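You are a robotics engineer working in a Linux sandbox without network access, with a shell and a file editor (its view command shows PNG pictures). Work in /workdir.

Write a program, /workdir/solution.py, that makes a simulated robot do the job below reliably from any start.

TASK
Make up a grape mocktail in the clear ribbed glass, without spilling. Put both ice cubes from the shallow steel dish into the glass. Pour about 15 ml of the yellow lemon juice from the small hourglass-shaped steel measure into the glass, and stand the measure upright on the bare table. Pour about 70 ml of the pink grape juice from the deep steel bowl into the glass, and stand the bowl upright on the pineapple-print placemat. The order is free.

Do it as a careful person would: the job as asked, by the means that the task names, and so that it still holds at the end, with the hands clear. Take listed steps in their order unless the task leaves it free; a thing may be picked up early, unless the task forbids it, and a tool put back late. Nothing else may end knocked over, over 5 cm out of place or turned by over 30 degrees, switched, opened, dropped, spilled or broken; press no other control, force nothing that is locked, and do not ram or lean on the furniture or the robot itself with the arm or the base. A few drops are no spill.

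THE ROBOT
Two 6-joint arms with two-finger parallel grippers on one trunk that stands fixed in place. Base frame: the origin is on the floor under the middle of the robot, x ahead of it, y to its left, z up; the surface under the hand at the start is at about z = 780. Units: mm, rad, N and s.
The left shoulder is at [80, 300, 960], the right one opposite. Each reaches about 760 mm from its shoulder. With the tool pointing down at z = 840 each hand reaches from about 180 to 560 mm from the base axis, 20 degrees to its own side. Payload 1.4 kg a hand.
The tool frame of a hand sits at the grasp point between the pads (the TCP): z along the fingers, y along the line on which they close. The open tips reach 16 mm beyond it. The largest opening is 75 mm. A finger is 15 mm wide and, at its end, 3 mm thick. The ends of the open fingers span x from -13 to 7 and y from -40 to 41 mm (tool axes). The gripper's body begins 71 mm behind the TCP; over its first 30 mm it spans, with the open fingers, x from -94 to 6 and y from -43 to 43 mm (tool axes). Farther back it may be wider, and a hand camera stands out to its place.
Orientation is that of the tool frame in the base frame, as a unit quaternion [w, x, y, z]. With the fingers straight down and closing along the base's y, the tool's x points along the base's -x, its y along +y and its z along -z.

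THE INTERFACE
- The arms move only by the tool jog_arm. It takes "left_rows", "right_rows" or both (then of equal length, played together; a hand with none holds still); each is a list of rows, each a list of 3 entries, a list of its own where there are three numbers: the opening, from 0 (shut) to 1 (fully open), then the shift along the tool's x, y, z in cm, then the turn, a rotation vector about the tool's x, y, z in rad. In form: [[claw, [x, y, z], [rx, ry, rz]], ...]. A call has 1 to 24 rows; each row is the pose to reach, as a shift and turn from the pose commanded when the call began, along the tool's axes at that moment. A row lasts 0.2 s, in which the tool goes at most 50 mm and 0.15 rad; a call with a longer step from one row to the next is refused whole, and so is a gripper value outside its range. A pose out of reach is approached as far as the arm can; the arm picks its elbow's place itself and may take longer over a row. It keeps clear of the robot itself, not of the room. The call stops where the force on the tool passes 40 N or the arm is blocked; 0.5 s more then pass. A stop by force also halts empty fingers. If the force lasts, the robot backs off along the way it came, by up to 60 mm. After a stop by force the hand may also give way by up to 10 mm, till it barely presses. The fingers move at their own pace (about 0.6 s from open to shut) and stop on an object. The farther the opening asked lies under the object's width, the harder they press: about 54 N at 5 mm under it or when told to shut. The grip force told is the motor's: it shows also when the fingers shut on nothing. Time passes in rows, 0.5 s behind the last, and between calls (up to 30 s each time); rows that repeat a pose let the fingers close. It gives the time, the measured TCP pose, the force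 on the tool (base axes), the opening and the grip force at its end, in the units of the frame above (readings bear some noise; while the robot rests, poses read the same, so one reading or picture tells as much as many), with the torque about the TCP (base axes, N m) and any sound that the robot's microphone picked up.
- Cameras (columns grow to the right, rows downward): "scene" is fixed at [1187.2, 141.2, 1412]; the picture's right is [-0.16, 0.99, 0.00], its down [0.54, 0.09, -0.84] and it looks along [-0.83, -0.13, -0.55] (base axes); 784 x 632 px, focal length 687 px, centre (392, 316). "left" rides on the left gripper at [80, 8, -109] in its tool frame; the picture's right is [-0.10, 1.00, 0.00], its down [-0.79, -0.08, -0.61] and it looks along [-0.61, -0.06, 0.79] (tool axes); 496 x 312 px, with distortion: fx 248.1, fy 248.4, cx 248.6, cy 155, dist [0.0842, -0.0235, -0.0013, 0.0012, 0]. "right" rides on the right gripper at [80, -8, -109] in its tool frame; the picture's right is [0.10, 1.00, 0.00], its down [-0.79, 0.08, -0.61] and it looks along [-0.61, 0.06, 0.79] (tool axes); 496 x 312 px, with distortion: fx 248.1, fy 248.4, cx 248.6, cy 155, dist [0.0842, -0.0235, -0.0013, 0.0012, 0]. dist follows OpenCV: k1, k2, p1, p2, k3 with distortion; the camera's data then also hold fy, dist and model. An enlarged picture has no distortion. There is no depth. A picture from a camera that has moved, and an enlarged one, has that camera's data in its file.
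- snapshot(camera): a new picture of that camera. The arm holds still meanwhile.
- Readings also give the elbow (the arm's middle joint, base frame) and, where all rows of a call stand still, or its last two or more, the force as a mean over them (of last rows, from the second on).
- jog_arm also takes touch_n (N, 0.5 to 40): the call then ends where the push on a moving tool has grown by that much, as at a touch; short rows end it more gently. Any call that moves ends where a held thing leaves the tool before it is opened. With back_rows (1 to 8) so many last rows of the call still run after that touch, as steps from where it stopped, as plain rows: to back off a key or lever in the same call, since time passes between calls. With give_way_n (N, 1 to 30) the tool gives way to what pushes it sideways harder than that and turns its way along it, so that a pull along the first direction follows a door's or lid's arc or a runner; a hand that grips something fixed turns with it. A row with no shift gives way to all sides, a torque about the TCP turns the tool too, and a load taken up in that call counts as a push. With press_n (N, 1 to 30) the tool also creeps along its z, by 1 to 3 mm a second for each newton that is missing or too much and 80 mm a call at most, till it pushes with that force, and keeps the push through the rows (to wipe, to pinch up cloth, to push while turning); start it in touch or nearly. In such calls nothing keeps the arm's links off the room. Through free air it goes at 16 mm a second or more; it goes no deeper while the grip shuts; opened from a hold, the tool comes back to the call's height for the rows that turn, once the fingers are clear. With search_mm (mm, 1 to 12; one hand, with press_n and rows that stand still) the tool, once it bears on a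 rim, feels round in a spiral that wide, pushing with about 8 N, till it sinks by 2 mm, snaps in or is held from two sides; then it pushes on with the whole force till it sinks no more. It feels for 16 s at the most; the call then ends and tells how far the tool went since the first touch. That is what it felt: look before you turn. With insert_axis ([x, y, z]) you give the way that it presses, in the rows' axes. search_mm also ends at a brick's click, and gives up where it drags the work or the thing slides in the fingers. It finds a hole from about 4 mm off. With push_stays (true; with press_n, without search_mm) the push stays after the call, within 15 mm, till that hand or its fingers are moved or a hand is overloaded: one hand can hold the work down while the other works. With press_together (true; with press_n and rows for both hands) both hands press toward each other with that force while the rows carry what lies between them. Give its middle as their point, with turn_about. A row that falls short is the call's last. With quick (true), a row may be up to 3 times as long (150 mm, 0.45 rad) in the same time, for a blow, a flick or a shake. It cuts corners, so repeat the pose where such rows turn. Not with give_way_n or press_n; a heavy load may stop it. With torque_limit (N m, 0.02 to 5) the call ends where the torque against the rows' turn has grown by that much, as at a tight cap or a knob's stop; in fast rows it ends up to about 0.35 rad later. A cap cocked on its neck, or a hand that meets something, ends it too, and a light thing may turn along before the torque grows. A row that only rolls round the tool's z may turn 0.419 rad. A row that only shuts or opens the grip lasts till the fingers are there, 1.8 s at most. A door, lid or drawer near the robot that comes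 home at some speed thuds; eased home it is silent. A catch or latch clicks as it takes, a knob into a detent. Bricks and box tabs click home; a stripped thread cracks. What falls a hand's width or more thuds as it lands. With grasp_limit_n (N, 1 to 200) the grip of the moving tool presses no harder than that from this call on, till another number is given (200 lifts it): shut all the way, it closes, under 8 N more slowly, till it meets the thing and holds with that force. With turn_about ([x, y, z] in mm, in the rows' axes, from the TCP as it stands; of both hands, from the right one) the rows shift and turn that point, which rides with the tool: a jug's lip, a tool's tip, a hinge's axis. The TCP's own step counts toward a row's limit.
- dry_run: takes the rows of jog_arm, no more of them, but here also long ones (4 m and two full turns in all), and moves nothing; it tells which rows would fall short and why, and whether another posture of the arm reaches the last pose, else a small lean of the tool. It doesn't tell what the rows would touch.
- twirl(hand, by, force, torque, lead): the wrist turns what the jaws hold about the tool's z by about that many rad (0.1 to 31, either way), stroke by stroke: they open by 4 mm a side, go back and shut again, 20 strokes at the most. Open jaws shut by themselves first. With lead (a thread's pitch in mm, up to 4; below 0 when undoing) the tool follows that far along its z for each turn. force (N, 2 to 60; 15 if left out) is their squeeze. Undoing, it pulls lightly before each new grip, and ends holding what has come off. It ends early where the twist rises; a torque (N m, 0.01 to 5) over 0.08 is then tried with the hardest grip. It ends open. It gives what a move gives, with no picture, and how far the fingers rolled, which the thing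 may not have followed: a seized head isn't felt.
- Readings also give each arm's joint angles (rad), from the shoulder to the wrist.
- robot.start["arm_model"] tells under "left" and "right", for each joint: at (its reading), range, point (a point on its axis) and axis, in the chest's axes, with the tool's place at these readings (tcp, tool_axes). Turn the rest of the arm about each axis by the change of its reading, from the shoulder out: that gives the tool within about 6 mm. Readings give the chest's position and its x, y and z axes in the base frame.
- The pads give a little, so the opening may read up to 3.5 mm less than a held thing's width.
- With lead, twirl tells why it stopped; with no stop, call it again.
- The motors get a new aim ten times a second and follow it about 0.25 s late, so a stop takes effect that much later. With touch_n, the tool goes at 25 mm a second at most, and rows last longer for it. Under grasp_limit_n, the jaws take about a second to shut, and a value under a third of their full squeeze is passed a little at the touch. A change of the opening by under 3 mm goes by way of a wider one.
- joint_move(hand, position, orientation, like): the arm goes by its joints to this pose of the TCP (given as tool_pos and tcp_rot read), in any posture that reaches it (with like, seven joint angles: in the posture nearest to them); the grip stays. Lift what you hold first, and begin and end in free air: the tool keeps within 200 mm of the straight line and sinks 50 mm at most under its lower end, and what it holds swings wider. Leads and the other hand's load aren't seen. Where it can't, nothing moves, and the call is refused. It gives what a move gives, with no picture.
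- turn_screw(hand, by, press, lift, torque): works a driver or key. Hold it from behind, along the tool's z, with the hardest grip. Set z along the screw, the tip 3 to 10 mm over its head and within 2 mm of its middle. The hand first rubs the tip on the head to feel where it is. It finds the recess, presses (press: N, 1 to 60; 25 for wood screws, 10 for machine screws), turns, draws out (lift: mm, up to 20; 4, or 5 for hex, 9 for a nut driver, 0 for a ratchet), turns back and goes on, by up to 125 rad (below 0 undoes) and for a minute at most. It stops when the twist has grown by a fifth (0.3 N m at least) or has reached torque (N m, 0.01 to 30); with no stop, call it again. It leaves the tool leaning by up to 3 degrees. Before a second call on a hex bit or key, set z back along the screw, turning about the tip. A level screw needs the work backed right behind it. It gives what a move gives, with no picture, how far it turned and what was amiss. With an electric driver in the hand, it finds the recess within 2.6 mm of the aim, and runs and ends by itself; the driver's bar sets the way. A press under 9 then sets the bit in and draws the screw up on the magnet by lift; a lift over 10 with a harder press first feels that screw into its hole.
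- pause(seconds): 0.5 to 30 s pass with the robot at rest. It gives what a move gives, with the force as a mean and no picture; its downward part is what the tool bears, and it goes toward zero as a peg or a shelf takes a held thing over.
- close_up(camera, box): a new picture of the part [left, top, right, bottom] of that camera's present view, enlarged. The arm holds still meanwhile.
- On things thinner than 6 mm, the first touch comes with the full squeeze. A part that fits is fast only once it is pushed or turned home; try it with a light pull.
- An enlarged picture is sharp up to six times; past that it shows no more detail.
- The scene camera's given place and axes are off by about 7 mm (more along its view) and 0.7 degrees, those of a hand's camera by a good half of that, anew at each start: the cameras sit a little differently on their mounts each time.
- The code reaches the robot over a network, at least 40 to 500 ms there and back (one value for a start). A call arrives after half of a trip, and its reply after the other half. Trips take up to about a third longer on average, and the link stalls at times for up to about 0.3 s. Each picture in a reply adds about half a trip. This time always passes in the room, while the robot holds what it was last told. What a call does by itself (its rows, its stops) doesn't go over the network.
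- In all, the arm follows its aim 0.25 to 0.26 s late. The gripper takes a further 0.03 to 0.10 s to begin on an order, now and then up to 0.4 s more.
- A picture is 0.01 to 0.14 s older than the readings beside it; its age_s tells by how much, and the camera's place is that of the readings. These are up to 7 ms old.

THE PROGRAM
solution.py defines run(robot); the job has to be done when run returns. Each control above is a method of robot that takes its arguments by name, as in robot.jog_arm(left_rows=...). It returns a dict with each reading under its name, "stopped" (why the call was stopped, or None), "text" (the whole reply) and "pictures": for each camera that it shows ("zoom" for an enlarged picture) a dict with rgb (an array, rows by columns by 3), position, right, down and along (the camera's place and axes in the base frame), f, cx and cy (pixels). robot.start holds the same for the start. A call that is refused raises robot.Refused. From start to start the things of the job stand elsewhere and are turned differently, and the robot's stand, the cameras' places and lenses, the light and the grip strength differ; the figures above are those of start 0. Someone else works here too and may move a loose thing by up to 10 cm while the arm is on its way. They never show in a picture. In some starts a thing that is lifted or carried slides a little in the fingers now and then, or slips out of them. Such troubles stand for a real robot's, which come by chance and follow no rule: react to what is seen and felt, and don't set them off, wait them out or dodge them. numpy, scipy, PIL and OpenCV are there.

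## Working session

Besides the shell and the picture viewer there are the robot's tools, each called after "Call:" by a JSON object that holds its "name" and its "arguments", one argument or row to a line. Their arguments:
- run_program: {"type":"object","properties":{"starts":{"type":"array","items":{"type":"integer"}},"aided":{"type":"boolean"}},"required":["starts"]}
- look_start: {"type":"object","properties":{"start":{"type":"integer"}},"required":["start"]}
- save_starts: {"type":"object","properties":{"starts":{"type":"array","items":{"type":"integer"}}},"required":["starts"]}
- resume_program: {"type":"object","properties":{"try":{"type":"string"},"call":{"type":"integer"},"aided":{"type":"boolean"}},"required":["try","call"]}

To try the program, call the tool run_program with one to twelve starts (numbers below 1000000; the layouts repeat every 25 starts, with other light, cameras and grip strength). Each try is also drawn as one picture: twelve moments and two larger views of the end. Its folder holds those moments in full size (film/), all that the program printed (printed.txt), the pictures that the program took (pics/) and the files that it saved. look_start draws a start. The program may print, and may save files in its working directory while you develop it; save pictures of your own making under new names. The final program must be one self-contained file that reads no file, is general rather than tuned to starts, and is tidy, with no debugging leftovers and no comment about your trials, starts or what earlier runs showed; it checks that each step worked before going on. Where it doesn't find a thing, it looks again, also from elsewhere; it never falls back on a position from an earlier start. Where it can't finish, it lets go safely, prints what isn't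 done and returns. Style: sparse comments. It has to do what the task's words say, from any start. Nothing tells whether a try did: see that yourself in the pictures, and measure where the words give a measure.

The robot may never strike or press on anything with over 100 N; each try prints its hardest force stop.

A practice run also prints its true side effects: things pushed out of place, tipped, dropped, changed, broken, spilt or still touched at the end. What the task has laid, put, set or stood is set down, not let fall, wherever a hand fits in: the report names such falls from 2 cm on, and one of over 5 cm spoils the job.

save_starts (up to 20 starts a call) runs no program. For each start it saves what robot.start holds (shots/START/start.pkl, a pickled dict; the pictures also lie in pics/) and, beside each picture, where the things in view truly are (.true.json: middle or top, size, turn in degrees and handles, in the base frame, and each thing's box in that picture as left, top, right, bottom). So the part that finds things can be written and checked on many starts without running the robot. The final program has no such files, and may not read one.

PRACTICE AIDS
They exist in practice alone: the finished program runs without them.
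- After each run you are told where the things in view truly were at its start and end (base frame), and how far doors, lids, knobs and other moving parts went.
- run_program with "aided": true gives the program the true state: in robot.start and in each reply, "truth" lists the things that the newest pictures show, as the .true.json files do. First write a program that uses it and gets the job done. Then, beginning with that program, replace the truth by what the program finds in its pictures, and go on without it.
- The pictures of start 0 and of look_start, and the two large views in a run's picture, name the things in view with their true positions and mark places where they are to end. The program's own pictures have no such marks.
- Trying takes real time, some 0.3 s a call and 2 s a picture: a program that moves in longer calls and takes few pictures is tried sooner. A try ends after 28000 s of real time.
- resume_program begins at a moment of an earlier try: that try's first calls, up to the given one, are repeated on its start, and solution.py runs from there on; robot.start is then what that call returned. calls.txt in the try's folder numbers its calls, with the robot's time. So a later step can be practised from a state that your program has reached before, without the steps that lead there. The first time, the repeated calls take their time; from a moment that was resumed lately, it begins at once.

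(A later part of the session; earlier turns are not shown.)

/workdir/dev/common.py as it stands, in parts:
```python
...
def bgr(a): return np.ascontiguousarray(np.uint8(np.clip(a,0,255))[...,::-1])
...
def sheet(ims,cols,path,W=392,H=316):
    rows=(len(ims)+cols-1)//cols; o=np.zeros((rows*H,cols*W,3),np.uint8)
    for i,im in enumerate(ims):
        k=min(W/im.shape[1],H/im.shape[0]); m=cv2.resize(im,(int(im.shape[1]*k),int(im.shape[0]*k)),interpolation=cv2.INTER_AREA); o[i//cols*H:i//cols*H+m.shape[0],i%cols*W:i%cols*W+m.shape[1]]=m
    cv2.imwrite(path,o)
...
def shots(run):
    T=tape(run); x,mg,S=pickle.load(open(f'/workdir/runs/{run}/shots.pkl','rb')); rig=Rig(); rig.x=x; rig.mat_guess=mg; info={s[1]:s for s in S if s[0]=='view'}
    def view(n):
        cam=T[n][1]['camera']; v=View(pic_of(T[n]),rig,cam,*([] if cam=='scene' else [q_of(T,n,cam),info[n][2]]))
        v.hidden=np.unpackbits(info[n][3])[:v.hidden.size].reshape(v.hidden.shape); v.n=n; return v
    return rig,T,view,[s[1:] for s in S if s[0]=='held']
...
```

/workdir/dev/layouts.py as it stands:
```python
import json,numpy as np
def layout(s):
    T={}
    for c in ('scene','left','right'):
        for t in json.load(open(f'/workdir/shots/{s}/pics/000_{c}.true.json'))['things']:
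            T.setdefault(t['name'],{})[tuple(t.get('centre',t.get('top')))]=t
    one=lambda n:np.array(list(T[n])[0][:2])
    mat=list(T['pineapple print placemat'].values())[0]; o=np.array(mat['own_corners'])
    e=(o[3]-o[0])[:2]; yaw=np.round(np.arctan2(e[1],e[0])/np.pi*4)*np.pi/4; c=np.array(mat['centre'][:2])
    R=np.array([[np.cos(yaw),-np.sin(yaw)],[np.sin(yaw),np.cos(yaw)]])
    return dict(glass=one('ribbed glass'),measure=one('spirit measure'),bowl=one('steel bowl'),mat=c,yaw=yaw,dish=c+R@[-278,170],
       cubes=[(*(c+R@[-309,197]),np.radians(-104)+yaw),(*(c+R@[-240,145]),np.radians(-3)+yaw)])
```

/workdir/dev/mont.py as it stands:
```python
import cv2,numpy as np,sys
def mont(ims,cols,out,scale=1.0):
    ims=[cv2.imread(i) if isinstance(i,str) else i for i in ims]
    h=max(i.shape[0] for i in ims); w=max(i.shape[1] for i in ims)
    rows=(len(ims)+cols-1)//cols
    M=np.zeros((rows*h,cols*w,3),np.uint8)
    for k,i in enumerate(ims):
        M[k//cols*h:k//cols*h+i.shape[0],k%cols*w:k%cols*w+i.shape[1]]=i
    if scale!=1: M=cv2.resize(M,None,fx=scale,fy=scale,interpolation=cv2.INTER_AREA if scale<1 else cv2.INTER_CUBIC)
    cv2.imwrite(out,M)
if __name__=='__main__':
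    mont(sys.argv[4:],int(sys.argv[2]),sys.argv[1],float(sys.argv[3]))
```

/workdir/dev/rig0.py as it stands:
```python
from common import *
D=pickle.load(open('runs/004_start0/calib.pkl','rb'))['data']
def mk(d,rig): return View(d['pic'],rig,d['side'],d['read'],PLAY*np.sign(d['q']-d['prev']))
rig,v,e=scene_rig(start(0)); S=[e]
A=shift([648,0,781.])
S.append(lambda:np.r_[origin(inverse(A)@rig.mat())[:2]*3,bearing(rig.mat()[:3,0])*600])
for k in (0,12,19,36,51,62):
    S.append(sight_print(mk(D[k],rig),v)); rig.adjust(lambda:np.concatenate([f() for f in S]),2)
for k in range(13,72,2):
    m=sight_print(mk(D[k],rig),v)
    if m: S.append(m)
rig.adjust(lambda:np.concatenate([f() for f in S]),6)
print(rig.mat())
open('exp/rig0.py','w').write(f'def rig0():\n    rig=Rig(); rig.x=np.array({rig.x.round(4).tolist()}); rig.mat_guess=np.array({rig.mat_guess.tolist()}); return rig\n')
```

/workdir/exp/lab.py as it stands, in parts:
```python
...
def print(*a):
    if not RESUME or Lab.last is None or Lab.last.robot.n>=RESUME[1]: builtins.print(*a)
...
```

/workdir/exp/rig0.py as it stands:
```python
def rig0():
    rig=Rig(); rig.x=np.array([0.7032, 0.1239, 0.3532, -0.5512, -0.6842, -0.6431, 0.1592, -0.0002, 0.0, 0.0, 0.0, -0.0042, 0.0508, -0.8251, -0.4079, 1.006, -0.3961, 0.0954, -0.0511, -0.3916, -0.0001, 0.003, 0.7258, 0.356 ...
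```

```bash
cd /workdir && cat dev/common.py dev/t26.py dev/ed.py; ls runs | tail -30; ls runs/017_start13; grep -v "  fit [gimb]" runs/017_start13/log.txt | cut -c1-230
```

```text
import sys,glob,pickle,json,time
sys.path.insert(0,'/workdir/dev')
for _f in sorted(glob.glob('/workdir/src/*.py')): exec(compile(open(_f).read(),_f,'exec'))
from layouts import layout
def make_vessels(): return Glass(),Dish(),Measure(),Bowl()
from mont import mont
np.set_printoptions(precision=2,suppress=True,linewidth=200)
def start(s): return pickle.load(open(f'/workdir/shots/{s}/start.pkl','rb'))
def scene_rig(d):
    rig=Rig(); v=View(d['pictures']['scene'],rig,'scene'); rig.mat_guess=find_mat(v)
    for reach in (20,8,5):
        e=sight_mat_edges(v,reach); rig.adjust(e)
    return rig,v,e
def true_to_est(rig,L): return rig.mat()@inverse(shift([*L['mat'],MAT_TOP])@turn(UP,L['yaw']))
def bgr(a): return np.ascontiguousarray(np.uint8(np.clip(a,0,255))[...,::-1])
exec(open('/workdir/exp/rig0.py').read())
def loadpic(p):
    c=json.load(open(p+'.json')); c['rgb']=cv2.imread(p+'.png')[:,:,::-1].copy(); return c
def side_view(v,c,half,S,z0,z1):
    """picture resampled on the vertical plane through c that faces the camera"""
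    d=unit((origin(v.pose())-c)*[1,1,0]); u=np.cross(UP,d)
    a,z=np.meshgrid(np.arange(-half,half,1/S),np.arange(z1,z0,-1/S))
    return v.flatten(c*[1,1,0]+a[...,None]*u+z[...,None]*UP)[0]
def draw(im,v,P,col=(0,0,255),S=1,o=(0,0)):
    for u in (v.project(P)+.5-o)*S-.5: cv2.circle(im,tuple(np.int32(np.round(u*16))),10,col,-1,cv2.LINE_AA,4)
def tape(run):
    out=[]
    with open(f'/workdir/runs/{run}/tape.pkl','rb') as f:
        while True:
            try: out.append(pickle.load(f))
            except EOFError: return out
def pic_of(entry):
    p=list(entry[2]['pictures'].values())[0]; return dict(p,rgb=cv2.imdecode(p['rgb'],1))
def q_of(T,n,side):
    while side+'_joint angles' not in T[n][2]: n-=1
    j,s=T[n][2][side+'_joint angles'],SIDES[side]; return np.array([-s*j[0],j[1],j[3],j[4],-s*(j[5]-np.pi/2),-s*j[6]])
def view_of(T,n,rig):
    cam=T[n][1]['camera']; return View(pic_of(T[n]),rig,cam,*([] if cam=='scene' else [q_of(T,n,cam),actual_of(T,n,cam)]))
def survey(run):
    T=tape(run); x,mg,log=pickle.load(open(f'/workdir/runs/{run}/rig.pkl','rb')); rig=Rig(); rig.mat_guess=mg; out={}
    if glob.glob(f'/workdir/runs/{run}/x.pkl'): rig.x=pickle.load(open(f'/workdir/runs/{run}/x.pkl','rb'))
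    for name,ns,qs,hs in log:
        out[name]=[]
        for n,q,h in zip(ns,qs,hs):
            v=view_of(T,n,rig); v.hidden=h; out[name].append(v)
    return rig,out,T
def shown(v,W=392):
    im=bgr(v.rgb); c,_=cv2.findContours(v.hidden,cv2.RETR_LIST,cv2.CHAIN_APPROX_SIMPLE); cv2.drawContours(im,c,-1,(0,255,0),2); return im
def sheet(ims,cols,path,W=392,H=316):
    rows=(len(ims)+cols-1)//cols; o=np.zeros((rows*H,cols*W,3),np.uint8)
    for i,im in enumerate(ims):
        k=min(W/im.shape[1],H/im.shape[0]); m=cv2.resize(im,(int(im.shape[1]*k),int(im.shape[0]*k)),interpolation=cv2.INTER_AREA); o[i//cols*H:i//cols*H+m.shape[0],i%cols*W:i%cols*W+m.shape[1]]=m
    cv2.imwrite(path,o)
class Replay:
    """feeds a tape's replies whatever is asked"""
    class Refused(Exception): pass
    def __init__(s,run):
        s.T=tape(run); s.n=0; s.start=s.un(s.T[0][2]); s.truth=s.start.get('truth'); s.clock=0
    def un(s,r): return dict(r,pictures={k:dict(p,rgb=cv2.imdecode(p['rgb'],1)) for k,p in r['pictures'].items()})
    def __getattr__(s,name):
        def call(**kw):
            s.n+=1
            if s.n>=len(s.T): raise EOFError
            assert s.T[s.n][0]==name,(s.n,s.T[s.n][0],name)
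            if isinstance(s.T[s.n][2],str): raise s.Refused(s.T[s.n][2])
            r=s.un(s.T[s.n][2]); s.truth=r.get('truth') or s.truth; s.clock=r.get('clock',s.clock); return r
        return call
def aims_of(T):
    P={s:chain(s,q_of(T,0,s))[0] for s in SIDES}; out=[]
    for name,kw,r in T:
        for s in SIDES:
            if s+'_rows' in kw: c,p,w=kw[s+'_rows'][-1]; P[s]=P[s]@small_move(np.r_[np.array(p)*10,w])
        out.append({s:solve(s,P[s]) for s in SIDES})
    return out
_A={}
def actual_of(T,n,s):
    if id(T) not in _A: _A[id(T)]=aims_of(T),T
    q=q_of(T,n,s); own=own_torque(s,q); return q+flex(own,STIFFNESS*(q-_A[id(T)][0][n][s]))-flex(own)
def sub(path,a,b):
    s=open(path).read(); assert s.count(a)==1,(path,a,s.count(a)); open(path,'w').write(s.replace(a,b))
def shots(run):
    T=tape(run); x,mg,S=pickle.load(open(f'/workdir/runs/{run}/shots.pkl','rb')); rig=Rig(); rig.x=x; rig.mat_guess=mg; info={s[1]:s for s in S if s[0]=='view'}
    def view(n):
        cam=T[n][1]['camera']; v=View(pic_of(T[n]),rig,cam,*([] if cam=='scene' else [q_of(T,n,cam),info[n][2]]))
        v.hidden=np.unpackbits(info[n][3])[:v.hidden.size].reshape(v.hidden.shape); v.n=n; return v
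    return rig,T,view,[s[1:] for s in S if s[0]=='held']
def true_of(T,ns,name):
    return next((t for n in ns for t in T[n][2].get('truth') or [] if name in t['name']),None)
def crop(im,u,size=300,grow=.7):
    c=(u.min(0)+u.max(0))/2; h=np.ptp(u,axis=0).max()*grow; return cv2.resize(cv2.getRectSubPix(im,(int(2*h),)*2,tuple(c)),(size,size),interpolation=cv2.INTER_CUBIC)
from common import *
ims=[]
for run in sys.argv[1:]:
    rig,T,view,H=shots(run)
    for ns,name,tool,grip in H:
        if name!='measure': continue
        v=Measure(); views=[view(n) for n in ns]; t=true_of(T,ns,name); line=f"{run} {ns} true {t['tilt']} prior {lean(tool@inverse(grip))/DEG:.1f}"
        for vs in [views]+[[w] for w in views]:
            g,c=fit_held(vs,v,tool,grip); P=tool@inverse(g); line+=f' | {lean(P)/DEG:.1f} {P[:2,2]/DEG}'
            if len(vs)==1:
                w=vs[0]; im=shown(w); draw(im,w,place(P,v.ring(24))); ims.append(crop(im,w.project(place(P,v.ring())))); line+=f' view {np.arccos(unit(origin(w.pose())-origin(P))@P[:3,2])/DEG:.0f}'
        print(line)
sheet(ims,6,'view/a.png',250,250)
def sub(path,a,b):
    path='/workdir/'+path; s=open(path).read(); assert s.count(a)==1,(path,a,s.count(a)); open(path,'w').write(s.replace(a,b))
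003_start0
004_start0
005_start0
006_start0
007_start0
008_start0
009_start0
010_start0
011_start0
012_start0
013_start0
014_start13
014_start15
014_start16
014_start2
015_start15
015_start22
015_start3
015_start41
015_start6
015_start8
016_start0
017_start0
017_start13
017_start5
calls.txt
film
film.png
log.txt
pics
printed.txt
shots.pkl
solution.py
tape.pkl
  47    99 calibrated chi 27 17
  47    99 == survey 
  47    99 search glass
  50   104   elsewhere left True
  51   104 locate glass [503.2 118.1 895. ] [([514.0, 117.0, 838.0], 0)]
  51   104 search ice dish
  54   104 locate ice dish [654.  213.4 816. ] []
  54   104 search measure
  58   113   elsewhere right True
  59   113 locate measure [432.  -33.7 868. ] [([443.0, -35.0, 824.0], 0)]
  59   113 search bowl
  62   113 locate bowl [ 620.  -121.6  843. ] [([631.0, -123.0, 812.0], 0)]
  62   113 == recover 
  62   113 == add_ice 
  63   113 locate ice dish [654.  213.5 816. ] []
  65   124   elsewhere left True
  66   124   cubes left 66 [('0.91', [665.0, 167.0]), ('0.90', [653.0, 252.0]), ('0.34', [640.0, 272.0])] [([661.0, 253.0, 792.0], 0), ([674.0, 168.0, 792.0], 0)]
  66   124 == take_cube 
  68   129 locate glass [503.2 118.2 895. ] [([514.0, 117.0, 838.0], 0)]
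  69   129 locate ice dish [654.  213.4 816. ] [([665.0, 212.0, 798.0], 0)]
  69   129 above 0 16 left [-0.2  1.   0.6  0.9 -0.4 -0.6]
  72   132   cubes scene 71 [('0.33', [644.0, 242.0]), ('0.31', [660.0, 258.0])] [([667.0, 223.0, 792.0], 0), ([674.0, 168.0, 792.0], 0)]
  72   132   cubes left 72 [('0.43', [655.0, 249.0])] [([667.0, 223.0, 792.0], 0), ([674.0, 168.0, 792.0], 0)]
  74   139   elsewhere right True
  75   139   cubes right 75 [('0.34', [655.0, 244.0])] [([667.0, 223.0, 792.0], 0), ([674.0, 168.0, 792.0], 0)]
  75   139 !! take_cube Moved an ice cube has been moved ['take_cube']
  75   139 == recover 
  76   141 == add_ice 
  77   141 locate ice dish [654.  213.5 816. ] [([665.0, 212.0, 798.0], 0)]
  80   152   elsewhere left True
  81   152   cubes left 81 [('0.79', [663.0, 170.0]), ('0.61', [656.0, 226.0]), ('0.36', [682.0, 184.0])] [([667.0, 223.0, 792.0], 0), ([674.0, 168.0, 792.0], 0)]
  81   152 == take_cube 
  84   160 locate glass [503.2 118.2 895. ] [([514.0, 117.0, 838.0], 0)]
  85   160 locate ice dish [654.  213.4 816. ] [([665.0, 212.0, 798.0], 0)]
  85   160 above 0 16 left [-0.   0.9  0.7  0.8  0.6  0.8]
  88   162   cubes scene 87 [('0.98', [657.0, 224.0])] [([667.0, 223.0, 792.0], 0), ([674.0, 168.0, 792.0], 0)]
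  88   162   cubes left 88 [('0.72', [657.0, 223.0])] [([667.0, 223.0, 792.0], 0), ([674.0, 168.0, 792.0], 0)]
  92   169 grip 0 -> 23.5 miss [-0.4 -0.7 -1.6]
  93   171 == drop_cube 
  97   176 locate glass [503.2 116.9 895. ] [([514.0, 117.0, 838.0], 0)]
  99   176 locate ice dish [654.6 212.3 816. ] [([665.0, 212.0, 798.0], 0)]
 101   176 locate measure [431.7 -34.3 868. ] [([443.0, -35.0, 824.0], 0)]
 103   176 locate bowl [ 620.1 -122.1  843. ] [([631.0, -123.0, 812.0], 0)]
 103   176 above 0 1 left [-0.4  0.6  1.1  1.   0.1  0.3]
 108   182 locate glass [502.9 117.3 895. ] [([514.0, 117.0, 838.0], 0)]
 109   183 grip 0 -> 23.5 miss [-0.5  0.   0.6]
 110   184 grip 32 -> 32.4 miss [ 0.1 -0.2  0.2]
 112   186 locate ice dish [654.  213.5 816. ] [([665.0, 212.0, 798.0], 0)]
 113   190   elsewhere left True
 114   190   cubes left 114 [('0.91', [664.0, 166.0]), ('0.35', [643.0, 148.0]), ('0.28', [692.0, 177.0])] [([506.0, 116.0, 804.0], 90), ([674.0, 168.0, 792.0], 0)]
 114   190 == take_cube 
 116   194 locate glass [503.1 118.3 895. ] [([514.0, 117.0, 838.0], 0)]
 117   194 locate ice dish [654.  213.4 816. ] [([665.0, 212.0, 798.0], 0)]
 118   194 locate bowl [ 620.  -121.5  843. ] [([631.0, -123.0, 812.0], 0)]
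 118   194 above 0 16 left [-0.   1.   0.7  0.7  0.8  0.6]
 120   197   cubes scene 120 [('0.96', [664.0, 169.0])] [([506.0, 116.0, 804.0], 90), ([674.0, 168.0, 792.0], 0)]
 127   206 grip 0 -> 23.5 miss [-0.2 -1.6 -2.4]
 128   208 == drop_cube 
 132   214 locate glass [502.7 117.5 895. ] [([514.0, 117.0, 838.0], 0)]
 134   214 locate ice dish [653.7 212.6 816. ] [([665.0, 212.0, 798.0], 0)]
 136   214 locate measure [431.6 -33.8 868. ] [([443.0, -35.0, 824.0], 0)]
 138   214 locate bowl [ 619.7 -121.5  843. ] [([631.0, -123.0, 812.0], 0)]
 138   214 above 0 1 left [-0.4  0.7  1.1  1.   0.2  0.5]
 145   222 locate glass [502.8 117.7 895. ] [([514.0, 117.0, 838.0], 0)]
 146   223 grip 0 -> 23.5 miss [ 0.9  0.9 -0.2]
 147   224 grip 32 -> 32.6 miss [1.5 1.1 0.3]
 149   227 locate ice dish [654.  213.4 816. ] [([665.0, 212.0, 798.0], 0)]
 150   230   elsewhere left True
 151   230   cubes left 151 [('0.30', [621.0, 251.0]), ('0.27', [620.0, 172.0]), ('0.17', [684.0, 271.0])] [([506.0, 116.0, 804.0], 90), ([508.0, 120.0, 828.0], 90)]
 151   230 == recover 
 151   230 == add_juice measure
 152   230 locate measure [431.9 -33.7 868. ] [([443.0, -35.0, 824.0], 0)]
 152   230 == take measure
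 153   235 plan left grip [  1.2   0.  -49.1] axis [-6.4  0.  -7.7]
 156   243 locate glass [503.  118.3 895. ] [([514.0, 117.0, 838.0], 0)]
 158   243 locate measure [430.6 -33.6 868. ] [([443.0, -35.0, 824.0], 0)]
 159   243 locate bowl [ 619.7 -122.2  843. ] [([631.0, -123.0, 812.0], 0)]
 159   243 above 0 16 left [-1.   0.8  1.   1.1 -0.7  1.6]
 162   245 locate measure [430.9 -33.5 868. ] [([443.0, -35.0, 824.0], 0)]
 166   249 locate measure [430.6 -34.4 868. ] [([443.0, -35.0, 824.0], 0)]
 167   251 grip 0 -> 23.5 miss [ 0.1 -0.2 -0.5]
 168   253 == pour measure
 172   257 locate glass [502.5 118.7 895. ] [([514.0, 117.0, 838.0], 0)]
 173   257 locate ice dish [654.  213.4 816. ] [([665.0, 212.0, 798.0], 0)]
 174   257 locate bowl [ 620.  -121.5  843. ] [([631.0, -123.0, 812.0], 0)]
 174   257 above 0 16 left [-0.8  0.8  1.1  1.2 -0.7  1.5]
 176   262   elsewhere right True
 177   262   fit_held [('left', 175), ('right', 177)] 2
 177   262 HELD [468.2  65.5 964. ] tilt 2.7 true [([480.0, 63.0, 962.0], 1)] change [ 0.9 -0.6  1.4] [-1.9  0.6  0. ] opening 23.5
 182   271   fit_held [('scene', 181), ('left', 182)] 2
 182   271 HELD [477.4  72.  905.1] tilt 22.4 true [([490.0, 71.0, 904.0], 19)] change [-1.2 -0.   0.1] [ 2.3 -4.   0. ] opening 23.3
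 183   271 locate glass [503.  118.2 895. ] [([514.0, 117.0, 838.0], 0)]
 189   278   fit_held [('scene', 188), ('left', 189)] 2
 189   278 HELD [478.6  76.6 908. ] tilt 53.1 true [([490.0, 74.0, 908.0], 54)] change [ 0.9 -0.1 -0.2] [-1.4  3.7  0. ] opening 23.3
 191   283 == stand measure
 194   288 locate glass [503.1 118.3 895. ] [([514.0, 117.0, 838.0], 0)]
 195   288 locate ice dish [654.  213.4 816. ] [([665.0, 212.0, 798.0], 0)]
 197   288 locate bowl [ 619.7 -122.1  843. ] [([631.0, -123.0, 812.0], 0)]
 197   288 above 0 16 left [-1.   0.8  1.   1.2 -0.7  1.6]
 200   295   elsewhere right True
 201   295   fit_held [('left', 199), ('right', 201)] 2
 201   295 HELD [431.7 -33.2 846.4] tilt 3.4 true [([442.0, -34.0, 845.0], 3)] change [-2.3  0.2 -1.7] [ 1.3 -3.1 -0. ] opening 22.8
 206   304 grip 64 -> 63.8 miss [ 1.  -0.7  1. ]
 209   308 locate measure [433.7 -33.1 868. ] [([444.0, -34.0, 824.0], 0)]
 209   308 == recover 
 209   308 == add_juice bowl
 210   308 locate bowl [ 619.9 -122.   843. ] [([631.0, -123.0, 812.0], 0)]
 210   308 == take bowl
 212   316 plan right grip [ 55.8   0.  -20.3] axis [-4.6 -4.2 -7.8]
 215   321 locate glass [503.1 118.7 895. ] [([514.0, 117.0, 838.0], 0)]
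 216   321 locate ice dish [654.  213.4 816. ] [([665.0, 212.0, 798.0], 0)]
 217   324   elsewhere left True
 218   324 locate measure [431.7 -35.8 868. ] [([444.0, -34.0, 824.0], 0)]
 220   324 locate bowl [ 620.6 -121.3  843. ] [([631.0, -123.0, 812.0], 0)]
 221   328 above 0 16 right [ 0.6  0.7  1.   0.7  0.3 -0.6]
 224   330 locate bowl [ 620.2 -121.1  843. ] [([631.0, -123.0, 812.0], 0)]
 231   337 locate bowl [ 619.4 -121.7  843. ] [([631.0, -123.0, 812.0], 0)]
 232   338 grip 0 -> 6.2 miss [ 0.5 -0.8  0.2]
 233   340 == pour bowl
 236   346 locate glass [503.  118.4 895. ] [([514.0, 117.0, 838.0], 0)]
 237   346 locate ice dish [654.  213.4 816. ] [([665.0, 212.0, 798.0], 0)]
 238   346 locate measure [433.8 -33.  868. ] [([444.0, -34.0, 824.0], 0)]
 238   346 above 0 16 right [ 1.   0.8  0.8  0.8 -0.  -1. ]
 240   346   fit_held [('scene', 239), ('right', 240)] 2
 240   346 HELD [453.1 206.9 953.9] tilt 0.2 true [([464.0, 206.0, 954.0], 1)] change [-0.5 -3.3 -0.3] [ 0.6  0.1 -0. ] opening 5.5
 244   353   fit_held [('scene', 243), ('right', 244)] 2
 244   353 HELD [458.  196.  923.2] tilt 30.0 true [([468.0, 194.0, 924.0], 30)] change [ 0.2 -2.4 -0.8] [-0.2  0.5 -0. ] opening 5.5
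 245   353 locate glass [503.  118.4 895. ] [([514.0, 117.0, 838.0], 0)]
 251   364   fit_held [('scene', 250), ('right', 251)] 2
 251   364 HELD [465.7 186.3 954. ] tilt 56.7 true [([475.0, 184.0, 955.0], 57)] change [-0.3 -0.1 -2.1] [-0.4 -0.4  0. ] opening 5.5
 253   370 == stand bowl
 257   376 locate glass [503.3 118.9 895. ] [([514.0, 117.0, 838.0], 0)]
 259   376 locate ice dish [654.2 214.  816. ] [([665.0, 212.0, 798.0], 0)]
 260   380   elsewhere left True
 261   380 locate measure [432.3 -34.7 868. ] [([444.0, -34.0, 824.0], 0)]
 262   383 above 0 16 right [ 0.5  0.8  0.9  0.8  0.3 -0.6]
 265   386   fit_held [('scene', 264), ('right', 265)] 2
 265   386 HELD [ 619.1 -122.5  844.9] tilt 0.6 true [([630.0, -123.0, 844.0], 1)] change [0.8 2.5 2.6] [0.3 0.1 0. ] opening 5.5
 271   393 grip 30 -> 30.5 miss [3.2 0.6 3.3]
 274   397 locate bowl [ 622.8 -120.1  843. ] [([634.0, -122.0, 812.0], 0)]
 274   397 == recover 
 274   397 == clear_hands 
 275   402 end 775
```

View /workdir/start0/pics/000_scene.png

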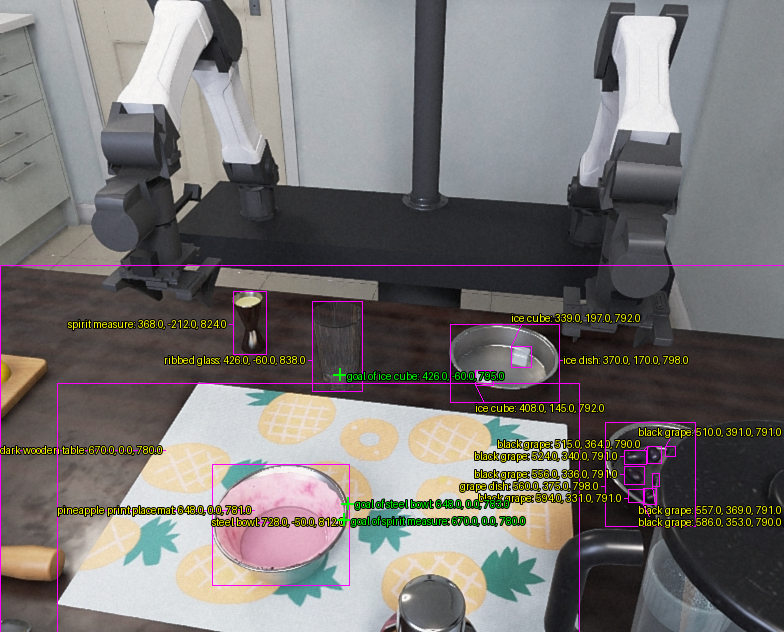

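```bash
cd /workdir && cat > dev/t27.py <<'EOF'
from common import *
ims=[]
for run in sys.argv[1:]:
    rig,T,view,H=shots(run)
    for ns,name,tool,grip in H:
        if name!='measure': continue
        for n in ns:
            w=view(n); im=bgr(w.rgb); cv2.putText(im,f'{run[4:]} {n} {w.camera}',(5,25),0,.8,(0,255,255),2); ims.append(im)
print(len(ims))
sheet(ims[:12],3,'view/a.png',520,380)
EOF
OMP_NUM_THREADS=1 python dev/t27.py 017_start13 017_start0
```

```text
20
```

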